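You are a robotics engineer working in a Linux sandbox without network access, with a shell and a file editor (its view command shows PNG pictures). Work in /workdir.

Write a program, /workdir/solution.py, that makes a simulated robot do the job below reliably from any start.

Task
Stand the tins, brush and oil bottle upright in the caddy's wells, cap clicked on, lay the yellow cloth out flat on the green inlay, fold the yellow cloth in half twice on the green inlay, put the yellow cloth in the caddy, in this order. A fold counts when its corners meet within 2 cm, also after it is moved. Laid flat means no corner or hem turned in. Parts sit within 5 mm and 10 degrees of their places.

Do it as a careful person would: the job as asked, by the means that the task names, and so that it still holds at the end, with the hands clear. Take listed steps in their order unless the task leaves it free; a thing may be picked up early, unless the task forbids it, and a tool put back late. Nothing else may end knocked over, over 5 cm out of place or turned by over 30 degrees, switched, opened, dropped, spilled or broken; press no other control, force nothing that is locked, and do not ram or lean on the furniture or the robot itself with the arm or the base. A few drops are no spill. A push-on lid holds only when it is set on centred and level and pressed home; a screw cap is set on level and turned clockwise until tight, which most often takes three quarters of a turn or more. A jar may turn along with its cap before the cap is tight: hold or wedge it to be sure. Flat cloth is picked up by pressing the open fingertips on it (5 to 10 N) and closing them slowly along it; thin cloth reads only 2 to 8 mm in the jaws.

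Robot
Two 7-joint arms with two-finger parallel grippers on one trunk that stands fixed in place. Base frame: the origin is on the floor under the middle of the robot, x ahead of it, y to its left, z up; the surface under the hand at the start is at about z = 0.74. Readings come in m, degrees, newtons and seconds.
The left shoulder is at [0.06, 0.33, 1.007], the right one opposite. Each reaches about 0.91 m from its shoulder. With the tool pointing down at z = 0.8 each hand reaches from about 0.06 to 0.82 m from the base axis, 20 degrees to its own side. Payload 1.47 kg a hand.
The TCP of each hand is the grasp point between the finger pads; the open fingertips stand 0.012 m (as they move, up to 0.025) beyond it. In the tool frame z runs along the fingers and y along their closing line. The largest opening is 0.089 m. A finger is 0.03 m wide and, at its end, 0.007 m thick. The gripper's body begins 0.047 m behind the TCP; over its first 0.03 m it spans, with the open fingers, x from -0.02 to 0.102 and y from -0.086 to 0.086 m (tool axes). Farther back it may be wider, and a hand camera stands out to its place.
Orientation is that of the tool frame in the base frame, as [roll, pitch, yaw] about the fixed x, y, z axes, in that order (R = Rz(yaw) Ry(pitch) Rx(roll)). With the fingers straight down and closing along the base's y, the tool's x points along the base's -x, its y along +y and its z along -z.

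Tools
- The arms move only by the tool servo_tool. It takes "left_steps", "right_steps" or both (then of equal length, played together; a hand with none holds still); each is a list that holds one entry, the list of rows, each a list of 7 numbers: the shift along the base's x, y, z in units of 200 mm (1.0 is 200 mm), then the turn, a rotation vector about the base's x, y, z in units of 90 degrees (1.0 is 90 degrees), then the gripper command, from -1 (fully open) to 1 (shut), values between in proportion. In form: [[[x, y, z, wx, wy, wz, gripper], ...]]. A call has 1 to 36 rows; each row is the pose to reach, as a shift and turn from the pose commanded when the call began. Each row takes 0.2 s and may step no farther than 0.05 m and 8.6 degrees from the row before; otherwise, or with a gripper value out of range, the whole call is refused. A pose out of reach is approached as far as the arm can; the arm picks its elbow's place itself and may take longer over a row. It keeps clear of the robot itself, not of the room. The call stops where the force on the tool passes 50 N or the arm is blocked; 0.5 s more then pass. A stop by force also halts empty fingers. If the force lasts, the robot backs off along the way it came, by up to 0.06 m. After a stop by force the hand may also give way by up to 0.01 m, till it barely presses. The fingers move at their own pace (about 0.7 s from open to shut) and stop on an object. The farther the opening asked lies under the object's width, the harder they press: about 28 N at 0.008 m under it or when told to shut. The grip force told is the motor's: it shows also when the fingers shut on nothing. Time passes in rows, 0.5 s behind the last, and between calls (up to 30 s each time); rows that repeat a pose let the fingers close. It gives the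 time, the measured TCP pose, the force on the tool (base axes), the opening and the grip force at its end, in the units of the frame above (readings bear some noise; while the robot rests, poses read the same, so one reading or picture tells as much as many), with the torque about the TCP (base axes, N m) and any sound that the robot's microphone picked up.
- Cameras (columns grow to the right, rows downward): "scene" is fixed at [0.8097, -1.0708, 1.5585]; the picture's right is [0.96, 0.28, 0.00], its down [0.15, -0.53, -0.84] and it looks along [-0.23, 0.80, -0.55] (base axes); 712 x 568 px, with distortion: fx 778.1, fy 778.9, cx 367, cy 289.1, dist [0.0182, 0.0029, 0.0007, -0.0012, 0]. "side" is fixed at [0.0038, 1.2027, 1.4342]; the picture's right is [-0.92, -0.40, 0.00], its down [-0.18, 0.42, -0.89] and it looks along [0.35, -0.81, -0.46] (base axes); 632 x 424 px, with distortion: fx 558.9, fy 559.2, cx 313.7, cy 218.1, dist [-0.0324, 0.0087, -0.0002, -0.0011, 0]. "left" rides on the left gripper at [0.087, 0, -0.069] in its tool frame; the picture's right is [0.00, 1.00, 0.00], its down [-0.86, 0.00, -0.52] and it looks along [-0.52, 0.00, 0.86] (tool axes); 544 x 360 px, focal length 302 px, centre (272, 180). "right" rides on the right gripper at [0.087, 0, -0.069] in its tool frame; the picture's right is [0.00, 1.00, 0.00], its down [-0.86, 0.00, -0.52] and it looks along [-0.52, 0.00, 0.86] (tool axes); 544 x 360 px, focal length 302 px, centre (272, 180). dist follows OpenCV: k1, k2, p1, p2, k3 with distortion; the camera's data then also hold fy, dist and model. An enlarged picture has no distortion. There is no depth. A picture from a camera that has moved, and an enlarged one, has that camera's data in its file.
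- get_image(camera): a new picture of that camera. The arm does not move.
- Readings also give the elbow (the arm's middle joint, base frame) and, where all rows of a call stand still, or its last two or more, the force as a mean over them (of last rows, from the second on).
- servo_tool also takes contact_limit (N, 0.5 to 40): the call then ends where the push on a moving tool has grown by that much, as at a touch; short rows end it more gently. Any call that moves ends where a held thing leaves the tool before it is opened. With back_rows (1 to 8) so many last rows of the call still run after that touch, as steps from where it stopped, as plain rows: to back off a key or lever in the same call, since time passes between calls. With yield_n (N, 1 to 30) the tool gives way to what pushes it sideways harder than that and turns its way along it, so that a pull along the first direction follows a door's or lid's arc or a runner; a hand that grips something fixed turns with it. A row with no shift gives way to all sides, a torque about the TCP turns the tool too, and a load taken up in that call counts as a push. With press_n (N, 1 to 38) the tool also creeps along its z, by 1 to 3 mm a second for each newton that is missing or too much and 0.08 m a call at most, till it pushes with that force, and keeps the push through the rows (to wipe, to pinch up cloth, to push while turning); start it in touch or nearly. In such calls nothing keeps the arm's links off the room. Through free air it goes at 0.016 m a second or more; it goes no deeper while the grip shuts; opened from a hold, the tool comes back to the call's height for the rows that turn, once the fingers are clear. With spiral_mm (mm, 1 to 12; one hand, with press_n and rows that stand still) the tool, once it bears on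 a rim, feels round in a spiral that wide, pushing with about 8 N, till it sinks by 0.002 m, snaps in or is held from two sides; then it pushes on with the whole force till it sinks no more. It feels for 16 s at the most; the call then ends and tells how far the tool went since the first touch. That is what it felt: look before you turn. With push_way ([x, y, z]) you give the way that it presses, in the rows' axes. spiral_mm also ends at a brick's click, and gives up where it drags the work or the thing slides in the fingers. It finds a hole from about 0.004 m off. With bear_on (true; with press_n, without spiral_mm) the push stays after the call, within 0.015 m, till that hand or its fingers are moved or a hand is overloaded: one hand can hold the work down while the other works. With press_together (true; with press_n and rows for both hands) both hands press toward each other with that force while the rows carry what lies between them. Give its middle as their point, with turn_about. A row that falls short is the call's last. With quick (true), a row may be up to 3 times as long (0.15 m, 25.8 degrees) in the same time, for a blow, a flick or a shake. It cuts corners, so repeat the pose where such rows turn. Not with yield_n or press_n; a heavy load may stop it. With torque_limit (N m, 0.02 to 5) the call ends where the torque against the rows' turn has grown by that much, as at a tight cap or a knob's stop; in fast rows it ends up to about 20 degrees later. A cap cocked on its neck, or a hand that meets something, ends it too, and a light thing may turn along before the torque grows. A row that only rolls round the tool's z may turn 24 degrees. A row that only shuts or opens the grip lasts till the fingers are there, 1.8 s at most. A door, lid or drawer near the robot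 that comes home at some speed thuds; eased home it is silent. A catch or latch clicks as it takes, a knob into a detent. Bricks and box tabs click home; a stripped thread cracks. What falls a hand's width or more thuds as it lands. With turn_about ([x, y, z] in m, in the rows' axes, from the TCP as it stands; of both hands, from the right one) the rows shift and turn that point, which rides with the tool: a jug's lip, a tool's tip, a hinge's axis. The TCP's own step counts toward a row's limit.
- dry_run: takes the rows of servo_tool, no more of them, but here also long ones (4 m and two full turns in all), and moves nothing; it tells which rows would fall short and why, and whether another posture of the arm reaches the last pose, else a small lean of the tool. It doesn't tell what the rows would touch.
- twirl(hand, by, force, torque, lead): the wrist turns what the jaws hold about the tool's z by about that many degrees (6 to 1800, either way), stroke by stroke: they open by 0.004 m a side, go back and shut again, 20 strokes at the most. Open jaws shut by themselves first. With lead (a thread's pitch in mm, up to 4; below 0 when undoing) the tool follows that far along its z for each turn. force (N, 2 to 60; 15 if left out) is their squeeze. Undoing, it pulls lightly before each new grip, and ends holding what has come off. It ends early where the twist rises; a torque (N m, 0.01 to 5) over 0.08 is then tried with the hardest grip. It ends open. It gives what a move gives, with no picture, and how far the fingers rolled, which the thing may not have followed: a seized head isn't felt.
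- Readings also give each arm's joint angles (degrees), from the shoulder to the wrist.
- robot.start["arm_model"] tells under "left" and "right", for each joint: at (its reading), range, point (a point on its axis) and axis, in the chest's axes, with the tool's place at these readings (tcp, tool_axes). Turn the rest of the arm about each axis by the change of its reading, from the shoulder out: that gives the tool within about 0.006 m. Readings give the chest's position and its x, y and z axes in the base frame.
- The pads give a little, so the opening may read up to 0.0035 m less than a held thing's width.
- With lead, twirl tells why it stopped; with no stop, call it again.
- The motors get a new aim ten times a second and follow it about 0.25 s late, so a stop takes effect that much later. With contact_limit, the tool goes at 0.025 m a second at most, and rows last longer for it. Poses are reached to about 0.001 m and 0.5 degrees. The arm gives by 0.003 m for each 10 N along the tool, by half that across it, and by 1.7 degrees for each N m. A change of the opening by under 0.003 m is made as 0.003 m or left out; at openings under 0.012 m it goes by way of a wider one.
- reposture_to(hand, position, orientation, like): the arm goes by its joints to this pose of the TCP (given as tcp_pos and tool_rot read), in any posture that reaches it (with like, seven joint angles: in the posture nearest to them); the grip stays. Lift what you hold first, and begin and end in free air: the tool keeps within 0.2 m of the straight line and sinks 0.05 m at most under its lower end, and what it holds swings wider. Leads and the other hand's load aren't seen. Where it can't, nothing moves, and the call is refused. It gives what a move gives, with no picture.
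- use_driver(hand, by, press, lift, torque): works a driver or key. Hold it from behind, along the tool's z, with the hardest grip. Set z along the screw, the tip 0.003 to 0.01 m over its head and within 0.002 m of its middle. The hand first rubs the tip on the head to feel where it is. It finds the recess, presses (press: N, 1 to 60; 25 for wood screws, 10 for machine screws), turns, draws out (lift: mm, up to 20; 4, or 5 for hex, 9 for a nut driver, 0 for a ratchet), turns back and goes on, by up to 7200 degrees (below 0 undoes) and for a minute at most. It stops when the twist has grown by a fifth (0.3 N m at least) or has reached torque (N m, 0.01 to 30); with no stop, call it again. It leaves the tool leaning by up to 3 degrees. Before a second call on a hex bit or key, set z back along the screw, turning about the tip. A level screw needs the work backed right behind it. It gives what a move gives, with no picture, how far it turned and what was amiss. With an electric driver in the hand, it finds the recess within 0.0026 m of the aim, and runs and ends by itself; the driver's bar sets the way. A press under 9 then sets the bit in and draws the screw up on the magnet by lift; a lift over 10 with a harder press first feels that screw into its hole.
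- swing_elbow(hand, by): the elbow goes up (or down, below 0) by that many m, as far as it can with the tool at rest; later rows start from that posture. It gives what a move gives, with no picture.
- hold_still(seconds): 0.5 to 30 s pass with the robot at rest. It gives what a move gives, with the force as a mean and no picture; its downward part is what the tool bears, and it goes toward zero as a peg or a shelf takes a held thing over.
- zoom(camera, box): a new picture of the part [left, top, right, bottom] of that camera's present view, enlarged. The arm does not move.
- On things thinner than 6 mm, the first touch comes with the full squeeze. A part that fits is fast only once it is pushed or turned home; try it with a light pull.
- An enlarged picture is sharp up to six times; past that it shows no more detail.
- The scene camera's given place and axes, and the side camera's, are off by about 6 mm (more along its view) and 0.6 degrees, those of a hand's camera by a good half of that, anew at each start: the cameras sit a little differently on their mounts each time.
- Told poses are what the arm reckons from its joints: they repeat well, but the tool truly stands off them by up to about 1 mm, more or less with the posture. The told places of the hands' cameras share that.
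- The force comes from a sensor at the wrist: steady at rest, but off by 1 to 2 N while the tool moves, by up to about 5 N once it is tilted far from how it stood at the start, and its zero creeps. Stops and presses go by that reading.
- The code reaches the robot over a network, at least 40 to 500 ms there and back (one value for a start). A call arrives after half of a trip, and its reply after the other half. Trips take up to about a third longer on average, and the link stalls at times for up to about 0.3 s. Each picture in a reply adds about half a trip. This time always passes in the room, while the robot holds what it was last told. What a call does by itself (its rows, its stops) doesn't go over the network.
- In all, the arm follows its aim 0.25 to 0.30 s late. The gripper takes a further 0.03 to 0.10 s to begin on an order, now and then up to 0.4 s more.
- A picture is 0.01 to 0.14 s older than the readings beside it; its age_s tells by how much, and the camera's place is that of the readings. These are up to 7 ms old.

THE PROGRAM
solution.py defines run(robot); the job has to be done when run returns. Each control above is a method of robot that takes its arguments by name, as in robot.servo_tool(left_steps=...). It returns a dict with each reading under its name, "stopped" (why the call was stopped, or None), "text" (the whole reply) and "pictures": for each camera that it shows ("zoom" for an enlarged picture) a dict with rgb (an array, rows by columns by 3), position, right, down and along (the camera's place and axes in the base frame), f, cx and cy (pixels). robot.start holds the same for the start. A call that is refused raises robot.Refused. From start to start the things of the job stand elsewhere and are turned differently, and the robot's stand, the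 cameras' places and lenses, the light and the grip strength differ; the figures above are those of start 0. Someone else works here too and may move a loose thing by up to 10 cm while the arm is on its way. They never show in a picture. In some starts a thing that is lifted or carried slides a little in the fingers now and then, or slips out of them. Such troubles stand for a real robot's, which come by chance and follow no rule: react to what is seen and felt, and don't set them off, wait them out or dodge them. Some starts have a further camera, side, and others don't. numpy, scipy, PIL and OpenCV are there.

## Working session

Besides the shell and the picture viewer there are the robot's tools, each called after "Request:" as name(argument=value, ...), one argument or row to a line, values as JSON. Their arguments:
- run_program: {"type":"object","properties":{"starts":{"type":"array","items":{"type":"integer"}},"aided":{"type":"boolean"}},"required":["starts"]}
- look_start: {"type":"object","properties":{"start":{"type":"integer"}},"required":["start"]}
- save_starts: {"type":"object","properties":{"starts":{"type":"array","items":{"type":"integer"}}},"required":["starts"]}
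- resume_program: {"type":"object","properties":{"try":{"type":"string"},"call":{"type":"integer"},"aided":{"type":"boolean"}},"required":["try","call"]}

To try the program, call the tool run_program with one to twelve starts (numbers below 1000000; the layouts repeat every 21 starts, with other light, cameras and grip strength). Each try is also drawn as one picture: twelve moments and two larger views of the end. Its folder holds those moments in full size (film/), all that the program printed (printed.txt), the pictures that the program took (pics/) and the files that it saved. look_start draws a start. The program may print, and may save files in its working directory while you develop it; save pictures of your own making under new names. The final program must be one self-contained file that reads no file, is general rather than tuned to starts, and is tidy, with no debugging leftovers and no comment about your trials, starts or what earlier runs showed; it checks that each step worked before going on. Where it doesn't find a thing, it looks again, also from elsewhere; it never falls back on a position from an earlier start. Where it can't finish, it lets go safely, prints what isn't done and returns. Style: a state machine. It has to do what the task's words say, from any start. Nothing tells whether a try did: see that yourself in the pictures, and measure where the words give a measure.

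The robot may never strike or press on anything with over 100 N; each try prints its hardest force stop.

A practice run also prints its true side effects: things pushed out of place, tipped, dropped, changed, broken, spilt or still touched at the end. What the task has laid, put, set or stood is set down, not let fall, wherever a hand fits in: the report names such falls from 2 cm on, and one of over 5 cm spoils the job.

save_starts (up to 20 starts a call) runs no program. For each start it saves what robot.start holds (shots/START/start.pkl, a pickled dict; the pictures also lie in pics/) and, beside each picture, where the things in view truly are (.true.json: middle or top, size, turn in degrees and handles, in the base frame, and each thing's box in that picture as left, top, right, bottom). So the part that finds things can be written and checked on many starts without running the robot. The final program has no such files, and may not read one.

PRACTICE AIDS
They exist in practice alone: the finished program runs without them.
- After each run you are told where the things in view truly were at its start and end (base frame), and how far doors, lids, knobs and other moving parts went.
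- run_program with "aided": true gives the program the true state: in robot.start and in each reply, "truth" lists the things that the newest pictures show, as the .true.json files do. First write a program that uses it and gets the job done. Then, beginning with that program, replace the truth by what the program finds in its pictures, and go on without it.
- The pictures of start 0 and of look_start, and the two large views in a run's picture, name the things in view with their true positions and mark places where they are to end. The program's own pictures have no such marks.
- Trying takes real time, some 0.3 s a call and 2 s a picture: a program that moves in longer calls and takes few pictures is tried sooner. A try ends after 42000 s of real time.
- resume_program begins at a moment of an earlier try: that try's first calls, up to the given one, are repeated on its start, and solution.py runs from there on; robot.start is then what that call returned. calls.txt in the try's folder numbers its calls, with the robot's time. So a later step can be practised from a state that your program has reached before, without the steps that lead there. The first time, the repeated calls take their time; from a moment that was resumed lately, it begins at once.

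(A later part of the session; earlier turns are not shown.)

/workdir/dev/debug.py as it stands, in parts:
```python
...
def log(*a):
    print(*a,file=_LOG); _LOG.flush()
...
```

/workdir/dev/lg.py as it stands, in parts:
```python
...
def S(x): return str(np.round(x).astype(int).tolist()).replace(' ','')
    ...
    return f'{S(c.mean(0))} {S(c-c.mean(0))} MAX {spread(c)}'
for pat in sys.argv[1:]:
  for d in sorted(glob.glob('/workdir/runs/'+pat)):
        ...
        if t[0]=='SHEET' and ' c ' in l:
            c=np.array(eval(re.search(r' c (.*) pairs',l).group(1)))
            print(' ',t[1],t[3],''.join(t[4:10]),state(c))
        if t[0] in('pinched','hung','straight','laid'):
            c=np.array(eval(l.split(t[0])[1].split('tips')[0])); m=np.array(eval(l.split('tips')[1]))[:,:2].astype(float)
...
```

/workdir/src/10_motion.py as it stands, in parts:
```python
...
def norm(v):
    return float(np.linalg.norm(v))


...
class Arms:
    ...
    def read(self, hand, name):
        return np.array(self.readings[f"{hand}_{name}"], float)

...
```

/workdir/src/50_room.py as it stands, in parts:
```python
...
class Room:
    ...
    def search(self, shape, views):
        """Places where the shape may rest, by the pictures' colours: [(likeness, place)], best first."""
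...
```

Request:
run_program(
  starts=[0,1,2,3,5,9,10,11,12,15,17,19],
  aided=true,
)

```text
start 0: the program ran to its end; ended at 1452 s after 738 calls; force stops 0; side effects: none; picture: runs/048_start0/film.png
truly, at the start (base frame, m): polish tin middle [0.441, -0.191, 0.762], turned -89.0 degrees; wax tin middle [0.433, -0.266, 0.762], turned 114.0 degrees; oil bottle middle [0.434, -0.341, 0.782], turned -84.0 degrees; dusting brush middle [0.481, -0.003, 0.748], turned 17.0 degrees; black bottle cap middle [0.492, -0.379, 0.749], turned 100.0 degrees; yellow cloth middle [0.631, 0.088, 0.763], its own corners [[0.568, 0.133, 0.741], [0.521, 0.071, 0.753], [0.729, 0.063, 0.744], [0.645, 0.188, 0.741]], 21% lying open; green inlay top [0.688, 0.227, 0.74], turned -90.0 degrees; caddy top [0.648, -0.238, 0.745], turned -90.0 degrees; caddy middle [0.648, -0.27, 0.753], turned -90.0 degrees
truly, at the end (base frame, m): polish tin middle [0.441, -0.191, 0.762], turned -89.0 degrees; wax tin middle [0.433, -0.266, 0.762], turned 114.0 degrees; oil bottle middle [0.434, -0.341, 0.782], turned -84.0 degrees; dusting brush middle [0.644, -0.436, 0.748], turned -31.0 degrees; black bottle cap middle [0.492, -0.379, 0.749], turned 100.0 degrees; yellow cloth middle [0.596, 0.025, 0.743], its own corners [[0.728, 0.219, 0.754], [0.443, 0.194, 0.741], [0.44, -0.073, 0.748], [0.713, 0.02, 0.746]], 75% lying open; green inlay top [0.688, 0.227, 0.74], turned -90.0 degrees; caddy top [0.647, -0.24, 0.745], turned -89.0 degrees; blue t-shirt middle [0.594, 0.382, 0.762], its own corners (two of the hem, then the upper outer ends) [[0.544, 0.359, 0.743], [0.599, 0.388, 0.742], [0.626, 0.32, 0.741], [0.551, 0.497, 0.741]], the middle of its top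 edge [0.64, 0.417, 0.742], 22% lying open; caddy middle [0.647, -0.273, 0.753], turned -89.0 degrees
time up
done False rounds 19 4670

start 1: the program ran to its end; ended at 1353 s after 714 calls; force stops 0; side effects: none; picture: runs/048_start1/film.png
truly, at the start (base frame, m): polish tin middle [0.452, -0.123, 0.762], turned -169.0 degrees; wax tin middle [0.474, -0.237, 0.762], turned -139.0 degrees; oil bottle middle [0.457, -0.323, 0.782], turned -27.0 degrees; dusting brush middle [0.471, 0.048, 0.748], turned 33.0 degrees; black bottle cap middle [0.405, -0.233, 0.749], turned 4.0 degrees; yellow cloth middle [0.657, 0.104, 0.759], its own corners [[0.609, 0.146, 0.741], [0.543, 0.116, 0.759], [0.728, 0.013, 0.743], [0.719, 0.21, 0.745]], 24% lying open; green inlay top [0.688, 0.327, 0.74], turned -90.0 degrees; caddy top [0.648, -0.138, 0.745], turned -90.0 degrees; blue t-shirt middle [0.594, 0.482, 0.762], its own corners (two of the hem, then the upper outer ends) [[0.544, 0.459, 0.743], [0.599, 0.488, 0.742], [0.627, 0.42, 0.741], [0.551, 0.597, 0.741]], the middle of its top edge [0.64, 0.517, 0.742], 22% lying open; caddy middle [0.648, -0.17, 0.753], turned -90.0 degrees
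truly, at the end (base frame, m): polish tin middle [0.452, -0.123, 0.762], turned -169.0 degrees; wax tin middle [0.474, -0.237, 0.762], turned -139.0 degrees; oil bottle middle [0.457, -0.323, 0.782], turned -27.0 degrees; dusting brush middle [0.645, -0.334, 0.748], turned 3.0 degrees; black bottle cap middle [0.405, -0.233, 0.749], turned 4.0 degrees; yellow cloth middle [0.616, 0.213, 0.745], its own corners [[0.499, 0.174, 0.743], [0.512, 0.187, 0.762], [0.497, 0.192, 0.753], [0.499, 0.195, 0.741]], 26% lying open; green inlay top [0.688, 0.327, 0.74], turned -90.0 degrees; caddy top [0.648, -0.138, 0.745], turned -90.0 degrees; blue t-shirt middle [0.595, 0.482, 0.762], its own corners (two of the hem, then the upper outer ends) [[0.544, 0.459, 0.743], [0.599, 0.488, 0.742], [0.628, 0.42, 0.741], [0.551, 0.597, 0.741]], the middle of its top edge [0.64, 0.517, 0.742], 22% lying open; caddy middle [0.648, -0.17, 0.753], turned -90.0 degrees
Setback: the left hand did not arrive (stopped in row 2 (right hand): the arm was blocked (forearm on something outside); the commanded pose is now the measured one)
time up
done False rounds 18 4501

start 2: the program ran to its end; ended at 1289 s after 663 calls; force stops 0; side effects: none; picture: runs/048_start2/film.png
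truly, at the start (base frame, m): polish tin middle [0.512, -0.211, 0.762], turned -117.0 degrees; wax tin middle [0.519, -0.338, 0.762], turned 34.0 degrees; oil bottle middle [0.472, -0.4, 0.782], turned -4.0 degrees; dusting brush middle [0.526, -0.093, 0.748], turned -3.0 degrees; black bottle cap middle [0.539, -0.406, 0.749], turned -21.0 degrees; yellow cloth middle [0.761, 0.034, 0.759], its own corners [[0.702, 0.039, 0.741], [0.666, -0.016, 0.762], [0.866, -0.01, 0.742], [0.744, 0.146, 0.744]], 21% lying open; green inlay top [0.738, 0.227, 0.74], turned -90.0 degrees; caddy top [0.698, -0.238, 0.745], turned -90.0 degrees; caddy middle [0.698, -0.27, 0.753], turned -90.0 degrees; blue t-shirt middle [0.645, 0.382, 0.762], its own corners (two of the hem, then the upper outer ends) [[0.594, 0.359, 0.743], [0.649, 0.388, 0.742], [0.677, 0.32, 0.741], [0.601, 0.497, 0.741]], the middle of its top edge [0.69, 0.417, 0.742], 22% lying open
truly, at the end (base frame, m): polish tin middle [0.512, -0.211, 0.762], turned -117.0 degrees; wax tin middle [0.519, -0.338, 0.762], turned 34.0 degrees; oil bottle middle [0.473, -0.401, 0.782], turned -2.0 degrees; dusting brush middle [0.692, -0.436, 0.748], turned -32.0 degrees; black bottle cap middle [0.539, -0.406, 0.749], turned -21.0 degrees; yellow cloth middle [0.648, 0.078, 0.743], its own corners [[0.778, -0.106, 0.757], [0.513, -0.109, 0.771], [0.504, 0.283, 0.741], [0.782, 0.279, 0.754]], 93% lying open; green inlay top [0.738, 0.227, 0.74], turned -90.0 degrees; caddy top [0.715, -0.235, 0.745], turned -93.0 degrees; blue t-shirt middle [0.645, 0.382, 0.762], its own corners (two of the hem, then the upper outer ends) [[0.594, 0.359, 0.743], [0.649, 0.388, 0.742], [0.677, 0.32, 0.741], [0.601, 0.497, 0.741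]], the middle of its top edge [0.69, 0.417, 0.742], 22% lying open; caddy middle [0.713, -0.267, 0.753], turned -93.0 degrees
Setback: the cloth has slipped out
Setback: the cloth has slipped out
time up
done False rounds 19 4585

start 3: the program ran to its end; ended at 569 s after 305 calls; force stops 0; side effects: none; picture: runs/048_start3/film.png
truly, at the start (base frame, m): polish tin middle [0.477, -0.29, 0.762], turned -89.0 degrees; wax tin middle [0.443, -0.466, 0.762], turned 124.0 degrees; oil bottle middle [0.481, -0.375, 0.782], turned -159.0 degrees; dusting brush middle [0.534, -0.073, 0.748], turned 31.0 degrees; black bottle cap middle [0.414, -0.381, 0.749], turned 166.0 degrees; yellow cloth middle [0.641, 0.004, 0.762], its own corners [[0.575, 0.069, 0.741], [0.52, -0.007, 0.753], [0.699, -0.084, 0.741], [0.67, 0.06, 0.751]], 22% lying open; green inlay top [0.688, 0.177, 0.74], turned -90.0 degrees; caddy top [0.648, -0.288, 0.745], turned -90.0 degrees; caddy middle [0.648, -0.32, 0.753], turned -90.0 degrees
truly, at the end (base frame, m): polish tin middle [0.477, -0.29, 0.762], turned -89.0 degrees; wax tin middle [0.443, -0.466, 0.762], turned 124.0 degrees; oil bottle middle [0.481, -0.375, 0.782], turned -159.0 degrees; dusting brush middle [0.647, -0.486, 0.748], turned 61.0 degrees; black bottle cap middle [0.414, -0.381, 0.749], turned 166.0 degrees; yellow cloth middle [0.645, -0.289, 0.749], its own corners [[0.542, -0.235, 0.749], [0.543, -0.224, 0.746], [0.546, -0.207, 0.75], [0.548, -0.224, 0.749]], 27% lying open; green inlay top [0.688, 0.177, 0.74], turned -90.0 degrees; caddy top [0.648, -0.288, 0.745], turned -90.0 degrees; blue t-shirt middle [0.595, 0.332, 0.762], its own corners (two of the hem, then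 the upper outer ends) [[0.544, 0.309, 0.743], [0.599, 0.338, 0.742], [0.627, 0.27, 0.741], [0.551, 0.447, 0.741]], the middle of its top edge [0.64, 0.367, 0.742], 22% lying open; caddy middle [0.648, -0.32, 0.753], turned -90.0 degrees
done True rounds 4 1963

start 5: the program ran to its end; ended at 1414 s after 695 calls; force stops 0; side effects: none; picture: runs/048_start5/film.png
truly, at the start (base frame, m): polish tin middle [0.492, -0.244, 0.762], turned -87.0 degrees; wax tin middle [0.459, -0.33, 0.762], turned -12.0 degrees; oil bottle middle [0.525, -0.349, 0.782], turned 143.0 degrees; dusting brush middle [0.5, -0.144, 0.748], turned 35.0 degrees; black bottle cap middle [0.504, -0.458, 0.749], turned 160.0 degrees; yellow cloth middle [0.699, 0.022, 0.756], its own corners [[0.645, 0.07, 0.741], [0.58, 0.041, 0.757], [0.754, -0.099, 0.743], [0.743, 0.064, 0.742]], 23% lying open; green inlay top [0.738, 0.177, 0.74], turned -90.0 degrees; caddy top [0.698, -0.288, 0.745], turned -90.0 degrees; caddy middle [0.698, -0.32, 0.753], turned -90.0 degrees
truly, at the end (base frame, m): polish tin middle [0.492, -0.244, 0.762], turned -87.0 degrees; wax tin middle [0.459, -0.33, 0.762], turned -12.0 degrees; oil bottle middle [0.525, -0.349, 0.782], turned 143.0 degrees; dusting brush middle [0.693, -0.485, 0.748], turned 84.0 degrees; black bottle cap middle [0.504, -0.458, 0.749], turned 160.0 degrees; yellow cloth middle [0.772, 0.062, 0.744], its own corners [[0.88, 0.142, 0.741], [0.625, 0.202, 0.749], [0.678, -0.136, 0.75], [0.871, -0.109, 0.746]], 77% lying open; green inlay top [0.738, 0.177, 0.74], turned -90.0 degrees; caddy top [0.698, -0.288, 0.745], turned -90.0 degrees; blue t-shirt middle [0.645, 0.332, 0.762], its own corners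 (two of the hem, then the upper outer ends) [[0.594, 0.309, 0.743], [0.649, 0.338, 0.742], [0.677, 0.27, 0.741], [0.601, 0.447, 0.741]], the middle of its top edge [0.69, 0.367, 0.742], 22% lying open; caddy middle [0.698, -0.32, 0.753], turned -90.0 degrees
time up
done False rounds 20 4633

start 9: the program ran to its end; ended at 654 s after 327 calls; force stops 0; side effects: none; picture: runs/048_start9/film.png
truly, at the start (base frame, m): polish tin middle [0.358, -0.185, 0.762], turned -168.0 degrees; wax tin middle [0.33, -0.364, 0.762], turned 113.0 degrees; oil bottle middle [0.333, -0.301, 0.782], turned 73.0 degrees; dusting brush middle [0.463, -0.07, 0.748], turned 13.0 degrees; black bottle cap middle [0.326, -0.44, 0.749], turned 136.0 degrees; yellow cloth middle [0.486, 0.041, 0.757], its own corners [[0.405, 0.061, 0.741], [0.372, 0.008, 0.762], [0.581, -0.027, 0.741], [0.606, 0.154, 0.742]], 31% lying open; green inlay top [0.588, 0.227, 0.74], turned -90.0 degrees; caddy top [0.548, -0.238, 0.745], turned -90.0 degrees; caddy middle [0.548, -0.27, 0.753], turned -90.0 degrees
truly, at the end (base frame, m): polish tin middle [0.358, -0.185, 0.762], turned -168.0 degrees; wax tin middle [0.33, -0.364, 0.762], turned 113.0 degrees; oil bottle middle [0.333, -0.301, 0.782], turned 73.0 degrees; dusting brush middle [0.546, -0.436, 0.748], turned -10.0 degrees; black bottle cap middle [0.326, -0.44, 0.749], turned 136.0 degrees; yellow cloth middle [0.548, -0.238, 0.75], its own corners [[0.46, -0.151, 0.746], [0.464, -0.152, 0.752], [0.442, -0.184, 0.754], [0.455, -0.165, 0.746]], 27% lying open; green inlay top [0.588, 0.227, 0.74], turned -90.0 degrees; caddy top [0.548, -0.238, 0.745], turned -90.0 degrees; blue t-shirt middle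 [0.495, 0.382, 0.762], its own corners (two of the hem, then the upper outer ends) [[0.444, 0.359, 0.743], [0.499, 0.388, 0.742], [0.527, 0.32, 0.741], [0.451, 0.497, 0.741]], the middle of its top edge [0.54, 0.417, 0.742], 22% lying open; caddy middle [0.548, -0.27, 0.753], turned -90.0 degrees
Setback: no part of the cloth can be reached
Setback: no part of the cloth can be reached
Setback: no part of the cloth can be reached
Setback: no part of the cloth can be reached
Setback: no part of the cloth can be reached
Setback: no part of the cloth can be reached
Setback: no part of the cloth can be reached
Setback: no part of the cloth can be reached
Setback: no part of the cloth can be reached
Setback: no part of the cloth can be reached
done False rounds 14 1999

start 10: the program ran to its end; ended at 1414 s after 692 calls; force stops 0; side effects: none; picture: runs/048_start10/film.png
truly, at the start (base frame, m): polish tin middle [0.365, -0.255, 0.762], turned -76.0 degrees; wax tin middle [0.352, -0.366, 0.762], turned -102.0 degrees; oil bottle middle [0.304, -0.251, 0.782], turned 91.0 degrees; dusting brush middle [0.396, -0.068, 0.748], turned 34.0 degrees; black bottle cap middle [0.313, -0.44, 0.749], turned 115.0 degrees; yellow cloth middle [0.548, 0.031, 0.762], its own corners [[0.48, 0.063, 0.741], [0.43, 0.006, 0.751], [0.61, -0.048, 0.741], [0.533, 0.08, 0.772]], 19% lying open; green inlay top [0.588, 0.177, 0.74], turned -90.0 degrees; caddy top [0.548, -0.288, 0.745], turned -90.0 degrees; caddy middle [0.548, -0.32, 0.753], turned -90.0 degrees; blue t-shirt middle [0.495, 0.332, 0.762], its own corners (two of the hem, then the upper outer ends) [[0.444, 0.309, 0.743], [0.499, 0.338, 0.742], [0.527, 0.27, 0.741], [0.451, 0.447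, 0.741]], the middle of its top edge [0.54, 0.367, 0.742], 22% lying open
truly, at the end (base frame, m): polish tin middle [0.365, -0.255, 0.762], turned -76.0 degrees; wax tin middle [0.352, -0.366, 0.762], turned -102.0 degrees; oil bottle middle [0.304, -0.251, 0.782], turned 91.0 degrees; dusting brush middle [0.544, -0.486, 0.748], turned 43.0 degrees; black bottle cap middle [0.313, -0.44, 0.749], turned 115.0 degrees; yellow cloth middle [0.489, 0.026, 0.743], its own corners [[0.507, 0.229, 0.743], [0.368, 0.233, 0.741], [0.374, -0.184, 0.743], [0.525, -0.178, 0.741]], 71% lying open; green inlay top [0.588, 0.177, 0.74], turned -90.0 degrees; caddy top [0.548, -0.288, 0.745], turned -90.0 degrees; blue t-shirt middle [0.511, 0.332, 0.761], its own corners (two of the hem, then the upper outer ends) [[0.466, 0.297, 0.742], [0.512, 0.339, 0.742], [0.561, 0.283, 0.741], [0.439, 0.433, 0.741]], the middle of its top edge [0.543, 0.379, 0.742], 22% lying open; caddy middle [0.548, -0.32, 0.753], turned -90.0 degrees; folded blue t-shirt middle [0.478, 0.648, 0.771], turned -89.0 degrees; folded blue t-shirt middle [0.488, 0.652, 0.75], turned -91.0 degrees
Setback: the cloth has slipped out
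Setback: the left hand did not arrive (out of reach)
time up
done False rounds 17 4524

start 11: the program ran to its end; ended at 471 s after 264 calls; force stops 0; side effects: none; picture: runs/048_start11/film.png
truly, at the start (base frame, m): polish tin middle [0.525, -0.227, 0.762], turned -102.0 degrees; wax tin middle [0.493, -0.313, 0.762], turned 132.0 degrees; oil bottle middle [0.501, -0.389, 0.782], turned -81.0 degrees; dusting brush middle [0.632, -0.111, 0.748], turned -24.0 degrees; black bottle cap middle [0.548, -0.379, 0.749], turned -19.0 degrees; yellow cloth middle [0.71, 0.01, 0.758], its own corners [[0.659, 0.048, 0.741], [0.607, 0.021, 0.768], [0.769, -0.113, 0.742], [0.78, 0.117, 0.744]], 26% lying open; green inlay top [0.738, 0.177, 0.74], turned -90.0 degrees; caddy top [0.698, -0.288, 0.745], turned -90.0 degrees; caddy middle [0.698, -0.32, 0.753], turned -90.0 degrees
truly, at the end (base frame, m): polish tin middle [0.525, -0.227, 0.762], turned -102.0 degrees; wax tin middle [0.493, -0.313, 0.762], turned 132.0 degrees; oil bottle middle [0.501, -0.389, 0.782], turned -81.0 degrees; dusting brush middle [0.689, -0.485, 0.748], turned 5.0 degrees; black bottle cap middle [0.548, -0.379, 0.749], turned -19.0 degrees; yellow cloth middle [0.687, -0.294, 0.749], its own corners [[0.594, -0.215, 0.747], [0.585, -0.233, 0.755], [0.581, -0.233, 0.746], [0.586, -0.234, 0.756]], 26% lying open; green inlay top [0.738, 0.177, 0.74], turned -90.0 degrees; caddy top [0.698, -0.288, 0.745], turned -90.0 degrees; blue t-shirt middle [0.645, 0.332, 0.762], its own corners (two of the hem, then the upper outer ends) [[0.594, 0.309, 0.743], [0.649, 0.338, 0.742], [0.677, 0.27, 0.741], [0.601, 0.447, 0.741]], the middle of its top edge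 [0.69, 0.367, 0.742], 22% lying open
done True rounds 4 1653

start 12: the program ran to its end; ended at 409 s after 206 calls; force stops 0; side effects: none; picture: runs/048_start12/film.png
truly, at the start (base frame, m): polish tin middle [0.385, -0.22, 0.762], turned 150.0 degrees; wax tin middle [0.411, -0.302, 0.762], turned 77.0 degrees; oil bottle middle [0.401, -0.422, 0.782], turned -117.0 degrees; dusting brush middle [0.476, -0.115, 0.748], turned -3.0 degrees; black bottle cap middle [0.35, -0.312, 0.749], turned 123.0 degrees; yellow cloth middle [0.622, -0.017, 0.757], its own corners [[0.582, 0.045, 0.741], [0.517, 0.008, 0.762], [0.657, -0.16, 0.742], [0.693, 0.071, 0.755]], 26% lying open; green inlay top [0.638, 0.177, 0.74], turned -90.0 degrees; caddy top [0.598, -0.288, 0.745], turned -90.0 degrees; caddy middle [0.598, -0.32, 0.753], turned -90.0 degrees
truly, at the end (base frame, m): polish tin middle [0.385, -0.22, 0.762], turned 150.0 degrees; wax tin middle [0.411, -0.302, 0.762], turned 77.0 degrees; oil bottle middle [0.401, -0.422, 0.782], turned -117.0 degrees; dusting brush middle [0.595, -0.484, 0.748], turned 3.0 degrees; black bottle cap middle [0.35, -0.312, 0.749], turned 123.0 degrees; yellow cloth middle [0.596, -0.3, 0.749], its own corners [[0.494, -0.235, 0.752], [0.497, -0.234, 0.75], [0.493, -0.238, 0.747], [0.492, -0.241, 0.752]], 26% lying open; green inlay top [0.638, 0.177, 0.74], turned -90.0 degrees; caddy top [0.598, -0.288, 0.745], turned -90.0 degrees; blue t-shirt middle [0.544, 0.332, 0.762], its own corners (two of the hem, then the upper outer ends) [[0.494, 0.309, 0.743], [0.549, 0.338, 0.742], [0.577, 0.27, 0.741], [0.501, 0.447, 0.741]], the middle of its top edge [0.59, 0.367, 0.742], 22% lying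 open; caddy middle [0.598, -0.32, 0.753], turned -90.0 degrees; folded blue t-shirt middle [0.528, 0.648, 0.771], turned -89.0 degrees
done True rounds 3 1507

start 15: the program ran to its end; ended at 684 s after 333 calls; force stops 0; side effects: none; picture: runs/048_start15/film.png
truly, at the start (base frame, m): polish tin middle [0.492, -0.148, 0.762], turned 144.0 degrees; wax tin middle [0.476, -0.256, 0.762], turned 124.0 degrees; oil bottle middle [0.539, -0.287, 0.782], turned -90.0 degrees; dusting brush middle [0.614, -0.024, 0.748], turned -13.0 degrees; black bottle cap middle [0.487, -0.362, 0.749], turned -146.0 degrees; yellow cloth middle [0.659, 0.06, 0.761], its own corners [[0.604, 0.106, 0.741], [0.542, 0.06, 0.757], [0.719, -0.008, 0.741], [0.669, 0.098, 0.773]], 19% lying open; green inlay top [0.738, 0.277, 0.74], turned -90.0 degrees; caddy top [0.698, -0.188, 0.745], turned -90.0 degrees; caddy middle [0.698, -0.22, 0.753], turned -90.0 degrees
truly, at the end (base frame, m): polish tin middle [0.492, -0.148, 0.762], turned 144.0 degrees; wax tin middle [0.476, -0.256, 0.762], turned 124.0 degrees; oil bottle middle [0.539, -0.287, 0.782], turned -90.0 degrees; dusting brush middle [0.696, -0.385, 0.748], turned -32.0 degrees; black bottle cap middle [0.487, -0.362, 0.749], turned -146.0 degrees; yellow cloth middle [0.695, -0.183, 0.749], its own corners [[0.588, -0.129, 0.746], [0.603, -0.106, 0.748], [0.607, -0.098, 0.749], [0.607, -0.097, 0.75]], 27% lying open; green inlay top [0.738, 0.277, 0.74], turned -90.0 degrees; caddy top [0.699, -0.187, 0.745], turned -90.0 degrees; blue t-shirt middle [0.645, 0.432, 0.762], its own corners (two of the hem, then the upper outer ends) [[0.594, 0.409, 0.743], [0.649, 0.438, 0.742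], [0.677, 0.37, 0.741], [0.601, 0.547, 0.741]], the middle of its top edge [0.69, 0.467, 0.742], 22% lying open
Setback: no part of the cloth can be reached
Setback: no part of the cloth can be reached
Setback: no part of the cloth can be reached
Setback: no part of the cloth can be reached
Setback: no part of the cloth can be reached
Setback: no part of the cloth can be reached
Setback: no part of the cloth can be reached
Setback: no part of the cloth can be reached
Setback: no part of the cloth can be reached
Setback: no part of the cloth can be reached
done False rounds 16 2093

start 17: the program ran to its end; ended at 1428 s after 708 calls; force stops 0; side effects: none; picture: runs/048_start17/film.png
truly, at the start (base frame, m): polish tin middle [0.314, -0.196, 0.762], turned -76.0 degrees; wax tin middle [0.348, -0.378, 0.762], turned 149.0 degrees; oil bottle middle [0.384, -0.199, 0.782], turned -31.0 degrees; dusting brush middle [0.4, -0.062, 0.748], turned 27.0 degrees; black bottle cap middle [0.346, -0.3, 0.749], turned -89.0 degrees; yellow cloth middle [0.591, 0.007, 0.76], its own corners [[0.52, 0.066, 0.741], [0.479, -0.008, 0.75], [0.676, -0.08, 0.741], [0.565, 0.068, 0.779]], 19% lying open; green inlay top [0.588, 0.227, 0.74], turned -90.0 degrees; caddy top [0.548, -0.238, 0.745], turned -90.0 degrees; blue t-shirt middle [0.495, 0.382, 0.762], its own corners (two of the hem, then the upper outer ends) [[0.444, 0.359, 0.743], [0.499, 0.388, 0.742], [0.527, 0.32, 0.741], [0.451, 0.497, 0.741]], the middle of its top edge [0.54, 0.417, 0.742], 22% lying open; caddy middle [0.548, -0.27, 0.753], turned -90.0 degrees
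truly, at the end (base frame, m): polish tin middle [0.314, -0.196, 0.762], turned -76.0 degrees; wax tin middle [0.348, -0.378, 0.762], turned 149.0 degrees; oil bottle middle [0.384, -0.199, 0.782], turned -31.0 degrees; dusting brush middle [0.542, -0.44, 0.748], turned 89.0 degrees; black bottle cap middle [0.346, -0.3, 0.749], turned -89.0 degrees; yellow cloth middle [0.529, 0.091, 0.745], its own corners [[0.506, 0.056, 0.746], [0.72, 0.075, 0.755], [0.398, 0.094, 0.743], [0.292, 0.119, 0.748]], 58% lying open; green inlay top [0.588, 0.227, 0.74], turned -90.0 degrees; caddy top [0.548, -0.238, 0.745], turned -90.0 degrees; caddy middle [0.548, -0.27, 0.753], turned -90.0 degrees; blue t-shirt middle [0.495, 0.382, 0.762], its own corners (two of the hem, then the upper outer ends) [[0.444, 0.359, 0.743], [0.499, 0.388, 0.742], [0.527, 0.32, 0.741], [0.451, 0.497, 0.741]], the middle of its top edge [0.54, 0.417, 0.742], 22% lying open
time up
done False rounds 15 4546

start 19: the program ran to its end; ended at 686 s after 351 calls; force stops 0; side effects: none; picture: runs/048_start19/film.png
truly, at the start (base frame, m): polish tin middle [0.464, -0.136, 0.762], turned 93.0 degrees; wax tin middle [0.46, -0.286, 0.762], turned -29.0 degrees; oil bottle middle [0.473, -0.216, 0.782], turned 96.0 degrees; dusting brush middle [0.461, -0.002, 0.748], turned -1.0 degrees; black bottle cap middle [0.403, -0.15, 0.749], turned -163.0 degrees; yellow cloth middle [0.662, 0.104, 0.763], its own corners [[0.605, 0.138, 0.741], [0.547, 0.096, 0.749], [0.746, 0.033, 0.743], [0.708, 0.202, 0.744]], 19% lying open; green inlay top [0.688, 0.327, 0.74], turned -90.0 degrees; caddy top [0.648, -0.138, 0.745], turned -90.0 degrees; caddy middle [0.648, -0.17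, 0.753], turned -90.0 degrees
truly, at the end (base frame, m): polish tin middle [0.464, -0.136, 0.762], turned 93.0 degrees; wax tin middle [0.46, -0.286, 0.762], turned -29.0 degrees; oil bottle middle [0.473, -0.216, 0.782], turned 96.0 degrees; dusting brush middle [0.644, -0.338, 0.748], turned 39.0 degrees; black bottle cap middle [0.403, -0.15, 0.749], turned -163.0 degrees; yellow cloth middle [0.648, -0.152, 0.751], its own corners [[0.56, -0.062, 0.754], [0.566, -0.079, 0.763], [0.549, -0.093, 0.746], [0.558, -0.069, 0.746]], 27% lying open; green inlay top [0.688, 0.327, 0.74], turned -90.0 degrees; caddy top [0.648, -0.138, 0.745], turned -90.0 degrees; blue t-shirt middle [0.594, 0.482, 0.762], its own corners (two of the hem, then the upper outer ends) [[0.544, 0.459, 0.743], [0.599, 0.488, 0.742], [0.627, 0.42, 0.741], [0.551, 0.597, 0.741]], the middle of its top edge [0.64, 0.517, 0.742], 22% lying open
Setback: no part of the cloth can be reached
Setback: no part of the cloth can be reached
Setback: no part of the cloth can be reached
Setback: no part of the cloth can be reached
Setback: no part of the cloth can be reached
Setback: no part of the cloth can be reached
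Setback: no part of the cloth can be reached
Setback: no part of the cloth can be reached
Setback: no part of the cloth can be reached
Setback: no part of the cloth can be reached
done False rounds 16 2102
```

```bash
cd /workdir; cat > dev/flow.py <<'E'
import sys,re,glob,numpy as np
for d in sorted(glob.glob('/workdir/runs/'+sys.argv[1]),key=lambda d:int(d.split('start')[-1])):
    out=[];state=''
    for l in open(d+'/log.txt'):
        t=l.split()
        if not t: continue
        if t[0]=='=====':
            state=t[1]
            m={'settle_cloth':'s','square_cloth':'q','fold_cloth':'F','stow_cloth':'STOW'}.get(state)
            if m: out.append(m)
        if t[0]=='choose': out.append('c')
        if t[0]=='PINCH' and state=='spread_cloth' and t[1] in('3','4','9'): out.append('p' if t[1]!='9' else 'f')
        if t[0]=='TAUT': out.append(f'({float(t[1])*100:.0f})')
        if t[0]=='TROUBLE': out.append('!')
        if t[0]=='UNWIND': out.append('U')
        if t[0]=='SHEET':
            s=f' {t[1][1:]}:{float(t[3])*100:.0f}'
            m=re.search(r'pairs (.*)',l)
            if m:
                p=eval(m.group(1))
                if max(p)<120: s+=f'<<{max(p)}>>'
                elif max(p[:2])<60: s+=f'<{p[0]},{p[1]}>'
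            out.append(s)
    print(d.split('start')[-1],''.join(out)[:900])
E
python dev/flow.py '048*'
```

```text
0  0:17ppp 1:31c(28) 2:78c(25) 3:94c(27) 4:100s 5:100q 6:100F 7:51<5,12>F 8:27<<32>>p 9:49c(38) 10:98c(39) 11:96c(41)U 12:97c(39) 13:98s 14:99c(39)U 15:98s 16:98c(39) 17:99s 18:100c(39) 19:99s 20:100c(39) 21:98s 22:99c(39)UU 23:98c(39) 24:98p 25:60p 26:67c(24)U 27:68c(27)
1 U 0:22c(30) 1:71c(26) 2:76c(21)U 3:98c(27) 4:100sU 5:100q 6:101c(40) 7:99c(38) 8:99c(38) 9:98c(26)!U 10:71c(27) 11:72c(27) 12:74p 13:52c(27) 14:73c(30) 15:72c(29) 16:70ppp 17:53c(36) 18:65c(33)U 19:86c(26) 20:100s 21:100q 22:100q 23:100q 24:100F 25:51<12,16>F
2 U 0:20ppp 1:26p! 2:44pp 3:37c(29) 4:77c(24)U 5:85c(22) 6:88c(24) 7:86c(22) 8:87c(24)U 9:86c(23) 10:88c(24) 11:88c(23)U 12:87c(25) 13:86p! 14:30s 15:30ppp 16:28ppp 17:22p 18:39s 19:39c(28) 20:74c(38)
3 U 0:18ppp 1:28c(26) 2:44c(27) 3:52c(27) 4:99s 5:100q 6:100q 7:100q 8:100F 9:51<3,10>F 10:26<<17>>STOW 11:27<<28>>
5 U 0:22ppp 1:30ppp 2:48s 3:48ppp 4:46Up 5:32p 6:61s 7:61c(29) 8:54c(39) 9:87c(39) 10:99c(40)UU 11:90c(39) 12:97c(25) 13:94c(25)UU 14:99c(26) 15:94c(26) 16:93c(27) 17:99p 18:52s 19:52c(41) 20:53c(20) 21:65c(16) 22:92c(28)
9  0:29ppp 1:26p 2:40c(35) 3:88c(27)U 4:99s 5:99q 6:100q 7:100F 8:51<6,6>F 9:26<<16>>STOW 10:26<<39>> 11:28<<39>>! 12:28<<39>>! 13:28<<39>>! 14:28<<39>>! 15:28<<39>>! 16:28<<39>>! 17:28<<39>>! 18:28<<39>>! 19:28<<39>>! 20:28<<39>>!
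10  0:18p 1:37p! 2:52c(40) 3:73c(39)U 4:99s 5:99c(26) 6:98s 7:99c(27)U 8:98s 9:100c(27) 10:98c(26) 11:100s 12:100q 13:101F 14:51<6,8>F 15:28<<29>>p 16:48p 17:46c(17) 18:74! 19:74c(39) 20:96c(27) 21:100sU 22:100q 23:102F 24:51<8,8>F 25:27<<34>>p 26:60c(18) 27:77c(40)
11  0:22pp 1:36p 2:29c(42) 3:56c(27) 4:98s 5:99q 6:99F 7:51<7,5>F 8:27<<25>>STOW 9:26<<22>>
12 U 0:25c(39) 1:78c(40) 2:99s 3:100c(27)U 4:100s 5:100F 6:52<4,3>F 7:27<<8>>STOW 8:26<<9>>
15 U 0:17p 1:47c(35) 2:75c(22) 3:80c(25) 4:90c(23) 5:99c(27) 6:100s 7:100F 8:51<6,4>F 9:26<<13>>STOW 10:26<<37>> 11:28<<37>>! 12:28<<37>>! 13:28<<37>>! 14:28<<37>>! 15:28<<37>>! 16:28<<37>>! 17:28<<37>>! 18:28<<37>>! 19:28<<37>>! 20:28<<37>>!
17  0:18p 1:27pp 2:25p 3:34c(41)U 4:81c(26) 5:99c(27) 6:100s 7:100q 8:102q 9:101q 10:101F 11:51<8,5>F 12:27<<30>>p 13:59c(18) 14:81c(40) 15:98c(27) 16:100c(28) 17:101s 18:100q 19:101F 20:52<8,20>F 21:27<<53>>p 22:80c(28) 23:80c(25)U 24:98s 25:99q 26:99F 27:51<6,13>F 28:25<<22>>p
19  0:17Up 1:43s 2:43c(40) 3:63c(48) 4:55c(48) 5:55c(26)U 6:95c(27) 7:100s 8:100q 9:100F 10:51<21,5>F 11:26<<20>>STOW 12:27<<34>> 13:29<<34>>! 14:29<<34>>! 15:29<<34>>! 16:29<<34>>! 17:29<<34>>! 18:29<<34>>! 19:29<<34>>! 20:29<<34>>! 21:29<<34>>! 22:29<<34>>!
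```

```bash
cd /workdir; for s in 0 1 2 3 5 9 10 11 12 15 17 19; do stat -c "%n %w %y" runs/048_start$s/log.txt | awk '{print $1,substr($3,1,8),substr($6,1,8)}'; done | tr '\n' ' '; cat > dev/lh.py <<'E'
"""folds and stows of whole runs"""
exec(open('/workdir/dev/lg.py').read().split('for pat in')[0])
want=sys.argv[2] if len(sys.argv)>2 else '12s'
for d in sorted(glob.glob('/workdir/runs/'+sys.argv[1]),key=lambda d:int(d.split('start')[-1])):
    on=None; last=''; nf=0
    for l in open(d+'/log.txt').read().split('\n'):
        t=l.split()
        if not t: continue
        if t[0]=='=====' and t[1] in('fold_cloth','stow_cloth'):
            on='s' if t[1]=='stow_cloth' else ('1' if 'flat' in last else '2')
            if on not in want: on=None
            else: print('s'+d.split('start')[-1],'#'+t[-1],on,last)
        if t[0]=='SHEET' and ' c ' in l:
            c=np.array(eval(re.search(r' c (.*) pairs',l).group(1)))
            last=' '.join([t[1],''.join(t[4:10]),state(c)])
            if on: print('   ->',last); on=None
        if on and t[0] in('pinched','hung','straight','laid'):
            c=np.array(eval(l.split(t[0])[1].split('tips')[0])); m=np.array(eval(l.split('tips')[1]))[:,:2].astype(float)
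            if t[0]=='pinched':
                u=m[0]-m[1]; u/=np.linalg.norm(u); n=np.array([u[1],-u[0]]); e=c[:,:2]-m[1]
                print('    pinched',w,'n',S(e@n),'u',S(e@u))
            else: print('   ',t[0],state(c).split(' ',1)[1])
        if t[0]=='PINCH': w=l.split('[[')[0].split(' ',5)[-1].replace(' ','').replace('0.00','')
E
python dev/lh.py '048*' s
```

```text
runs/048_start0/log.txt 03:44:06 05:01:56 runs/048_start1/log.txt 03:43:49 04:58:51 runs/048_start2/log.txt 03:43:49 05:00:14 runs/048_start3/log.txt 03:44:07 04:16:51 runs/048_start5/log.txt 03:44:07 05:01:21 runs/048_start9/log.txt 03:43:48 04:17:07 runs/048_start10/log.txt 03:44:08 04:59:32 runs/048_start11/log.txt 03:43:49 04:11:22 runs/048_start12/log.txt 03:44:09 04:09:17 runs/048_start15/log.txt 03:43:49 04:18:42 runs/048_start17/log.txt 03:43:49 04:59:35 runs/048_start19/log.txt 03:44:06 04:19:09 s3 #281 s k10 L[211,212]W[153,146] [113,214,2] [[-2,0,0],[5,-10,-2],[-3,4,0],[1,6,1]] MAX 17
    laid [[-2,0,0],[6,-10,-2],[-3,4,0],[0,6,1]] MAX 18
    laid [[-3,-12,0],[-2,-2,-2],[1,16,2],[3,-2,0]] MAX 28
   -> k11 L[208,207]W[161,152] [138,-42,8] [[-3,-12,0],[-2,-2,-2],[1,16,2],[3,-2,0]] MAX 28
s9 #252 s k9 L[209,212]W[153,150] [149,180,4] [[0,4,-4],[4,4,0],[0,2,8],[-3,-10,-4]] MAX 16
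    laid [[0,6,-3],[4,6,0],[-2,-6,6],[-2,-7,-3]] MAX 15
    laid [[4,13,-3],[9,12,3],[-12,-24,3],[-1,-1,-3]] MAX 42
   -> k10 L[204,215]W[163,150] [148,-34,8] [[5,12,-4],[9,11,2],[-13,-21,4],[0,-2,-4]] MAX 39
s11 #239 s k8 L[209,213]W[161,149] [128,214,5] [[3,16,-5],[1,-7,3],[-2,-9,-5],[-2,0,6]] MAX 25
    laid [[2,16,-4],[2,-6,2],[-2,-9,-4],[-2,0,6]] MAX 25
    laid [[7,14,-4],[-2,-4,4],[-6,-5,-5],[0,-4,5]] MAX 23
   -> k9 L[205,212]W[158,144] [132,-48,10] [[8,14,-4],[-2,-4,4],[-6,-4,-5],[0,-5,5]] MAX 22
s12 #183 s k7 L[210,214]W[152,152] [119,201,3] [[-1,3,2],[2,3,0],[1,-3,-3],[-3,-2,2]] MAX 8
    laid [[-1,2,2],[2,3,0],[2,-3,-3],[-2,-2,2]] MAX 8
    laid [[0,2,2],[3,3,0],[-1,-1,-3],[-2,-4,2]] MAX 9
   -> k8 L[205,212]W[149,147] [137,-58,9] [[0,2,2],[3,3,0],[-1,-1,-3],[-2,-4,2]] MAX 9
s15 #262 s k9 L[151,151]W[212,210] [75,211,2] [[-2,-2,0],[7,-5,0],[-1,4,0],[-3,3,0]] MAX 13
    laid [[-1,-2,1],[7,-5,-1],[-2,4,-1],[-3,3,1]] MAX 13
    laid [[-13,-22,-2],[2,2,0],[6,10,0],[6,10,2]] MAX 38
   -> k10 L[206,221]W[158,145] [144,-28,7] [[-13,-22,-2],[2,2,0],[6,10,1],[6,10,2]] MAX 37
s19 #276 s k11 L[211,210]W[146,152] [125,192,6] [[-4,7,-2],[5,4,10],[1,-9,-4],[-1,-2,-6]] MAX 20
    laid [[-5,6,-2],[5,4,10],[0,-8,-4],[0,-2,-6]] MAX 20
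    laid [[2,14,2],[8,-4,11],[-10,-17,-6],[0,7,-6]] MAX 34
   -> k12 L[209,206]W[162,152] [149,-45,11] [[2,14,2],[8,-3,11],[-9,-17,-6],[0,7,-6]] MAX 34
```

```bash
cd /workdir; python dev/lh.py '048*' 2
```

```text
s0 #214 2 k7 L[207,208]W[298,299] [32,350,0][31,52,0] pairs [-3,-4,1] [-4,5,10]
    pinched [35,45] n [-127,110,107,-117] u [-12,-22,-25,-20]
    straight [[-16,10,-2],[10,-1,2],[10,-7,-2],[-4,-2,2]] MAX 31
    laid [[-6,18,-2],[7,-7,1],[5,-12,-2],[-5,2,2]] MAX 32
   -> k8 L[212,210]W[163,150] [99,225,3] [[-5,18,-3],[6,-8,2],[3,-13,-3],[-4,2,3]] MAX 32
s1 #694 2 k25 L[208,209]W[297,299] [29,49,14][32,337,14] pairs [9,6,-4] [-4,8,-13]
    pinched [4,56] n [92,-104,-112,105] u [-38,-18,-20,-16]
    straight [[8,-11,-5],[4,6,12],[-6,0,0],[-6,5,-7]] MAX 25
    laid [[0,-14,-6],[6,2,12],[-4,3,0],[-2,8,-7]] MAX 25
s3 #255 2 k9 L[208,208]W[300,300] [23,342,2][27,50,4] pairs [0,-2,-2] [5,-8,-4]
    pinched [32,41] n [-114,90,105,-112] u [-18,-34,-30,-18]
    straight [[-2,-2,0],[11,-2,-2],[-5,0,0],[-4,3,1]] MAX 16
    laid [[-2,1,0],[6,-10,-1],[-3,4,0],[0,6,2]] MAX 17
   -> k10 L[211,212]W[153,146] [113,214,2] [[-2,0,0],[5,-10,-2],[-3,4,0],[1,6,1]] MAX 17
s9 #224 2 k8 L[208,207]W[298,298] [29,48,4][30,345,0] pairs [-3,5,-1] [-4,0,4]
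    pinched [36,45] n [104,-110,-110,96] u [-28,-20,-24,-30]
    straight [[-3,2,-2],[-4,3,-2],[-2,-4,6],[10,-2,-2]] MAX 15
    laid [[2,4,-2],[3,5,-2],[-4,2,6],[0,-10,-2]] MAX 16
   -> k9 L[209,212]W[153,150] [149,180,4] [[0,4,-4],[4,4,0],[0,2,8],[-3,-10,-4]] MAX 16
s10 #344 2 k14 L[208,207]W[299,300] [30,348,0][32,52,0] pairs [-4,-4,0] [-7,-1,3]
    pinched [36,0.0127] n [-124,114,115,-116] u [-14,-14,-21,-19]
    straight [[-18,7,0],[8,1,1],[9,-5,0],[0,-4,-2]] MAX 30
    laid [[-3,18,1],[5,-6,1],[1,-10,1],[-4,-2,-2]] MAX 29
   -> k15 L[208,210]W[168,155] [124,205,2] [[-2,19,-2],[4,-5,1],[-2,-10,0],[0,-5,0]] MAX 29
s10 #577 2 k24 L[208,209]W[300,299] [31,352,1][26,56,0] pairs [-5,-6,-1] [0,-6,5]
    pinched [48,41] n [-126,110,113,-113] u [-13,-21,-25,-22]
    straight [[-18,11,0],[11,-3,2],[9,-7,0],[-1,-2,-2]] MAX 32
    laid [[4,22,-1],[1,-12,3],[-3,-12,-1],[-3,2,-2]] MAX 35
   -> k25 L[209,214]W[164,149] [128,192,3] [[3,22,-2],[2,-11,6],[-4,-10,-1],[-1,0,-2]] MAX 34
s11 #214 2 k7 L[208,206]W[298,296] [32,350,0][26,54,0] pairs [-3,-1,6] [-3,-2,4]
    pinched [44,44] n [-120,111,113,-115] u [-12,-22,-25,-19]
    straight [[-13,12,-4],[8,-2,2],[7,-6,-4],[-2,-4,6]] MAX 26
    laid [[3,16,-4],[2,-7,2],[0,-10,-4],[-4,0,6]] MAX 26
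   -> k8 L[209,213]W[161,149] [128,214,5] [[3,16,-5],[1,-7,3],[-2,-9,-5],[-2,0,6]] MAX 25
s12 #159 2 k6 L[208,210]W[299,301] [30,347,0][31,50,0] pairs [-3,-3,1] [-2,2,0]
    pinched [46,59] n [-110,112,111,-107] u [-23,-17,-20,-26]
    straight [[-2,1,1],[-1,4,-1],[4,0,-3],[0,-4,2]] MAX 9
    laid [[-1,2,2],[2,3,0],[2,-3,-2],[-4,-1,2]] MAX 7
   -> k7 L[210,214]W[152,152] [119,201,3] [[-1,3,2],[2,3,0],[1,-3,-3],[-3,-2,2]] MAX 8
s15 #236 2 k8 L[209,208]W[299,300] [24,311,0][29,20,2] pairs [3,5,0] [0,-3,-2]
    pinched [53,48] n [-110,110,112,-113] u [-24,-21,-22,-21]
    straight [[0,-2,1],[7,-2,0],[-3,2,-1],[-3,2,0]] MAX 11
    laid [[-2,-2,0],[7,-5,0],[-2,4,-1],[-3,3,0]] MAX 13
   -> k9 L[151,151]W[212,210] [75,211,2] [[-2,-2,0],[7,-5,0],[-1,4,0],[-3,3,0]] MAX 13
s17 #286 2 k11 L[208,208]W[301,299] [30,352,0][30,54,0] pairs [-5,-6,0] [-4,-3,1]
    pinched [58,4] n [-125,108,111,-115] u [-17,-24,-29,-24]
    straight [[-16,7,-2],[10,-3,2],[10,-5,-1],[-2,0,2]] MAX 29
    laid [[4,18,-2],[-1,-10,1],[-3,-12,-1],[-1,4,2]] MAX 31
   -> k12 L[205,214]W[164,153] [138,180,3] [[4,18,-3],[0,-9,1],[-4,-11,-1],[0,3,2]] MAX 30
s17 #505 2 k20 L[209,209]W[300,299] [29,53,12][38,341,18] pairs [2,1,-8] [-7,11,-15]
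    pinched [61,79] n [100,-113,-131,116] u [-30,-5,-7,-19]
    straight [[18,-18,-7],[1,8,13],[-24,14,2],[5,-5,-7]] MAX 54
    laid [[-13,-20,-7],[7,2,12],[9,26,1],[-4,-8,-7]] MAX 52
   -> k21 L[213,218]W[171,140] [156,185,8] [[-16,-18,-8],[12,-2,14],[11,27,0],[-6,-6,-6]] MAX 53
s17 #663 2 k27 L[209,209]W[298,298] [30,49,10][28,338,12] pairs [4,4,-3] [1,8,-10]
    pinched [65,43] n [108,-106,-113,109] u [-29,-20,-20,-22]
    straight [[6,-6,-6],[-1,4,11],[-5,2,1],[-1,2,-6]] MAX 21
    laid [[-2,-9,-6],[3,3,12],[-1,5,1],[1,2,-6]] MAX 22
   -> k28 L[207,215]W[154,137] [127,184,7] [[-3,-8,-7],[4,0,12],[-2,8,2],[0,2,-7]] MAX 22
s19 #251 2 k10 L[210,206]W[298,298] [29,52,0][31,348,5] pairs [5,17,11] [-5,-2,-1]
    pinched [32,76] n [115,-105,-95,99] u [-22,-19,-33,-16]
    straight [[-3,0,-3],[-4,4,6],[1,-5,1],[5,0,-4]] MAX 14
    laid [[-1,3,-2],[1,7,7],[-4,-4,-1],[3,-5,-3]] MAX 16
   -> k11 L[211,210]W[146,152] [125,192,6] [[-4,7,-2],[5,4,10],[1,-9,-4],[-1,-2,-6]] MAX 20
```

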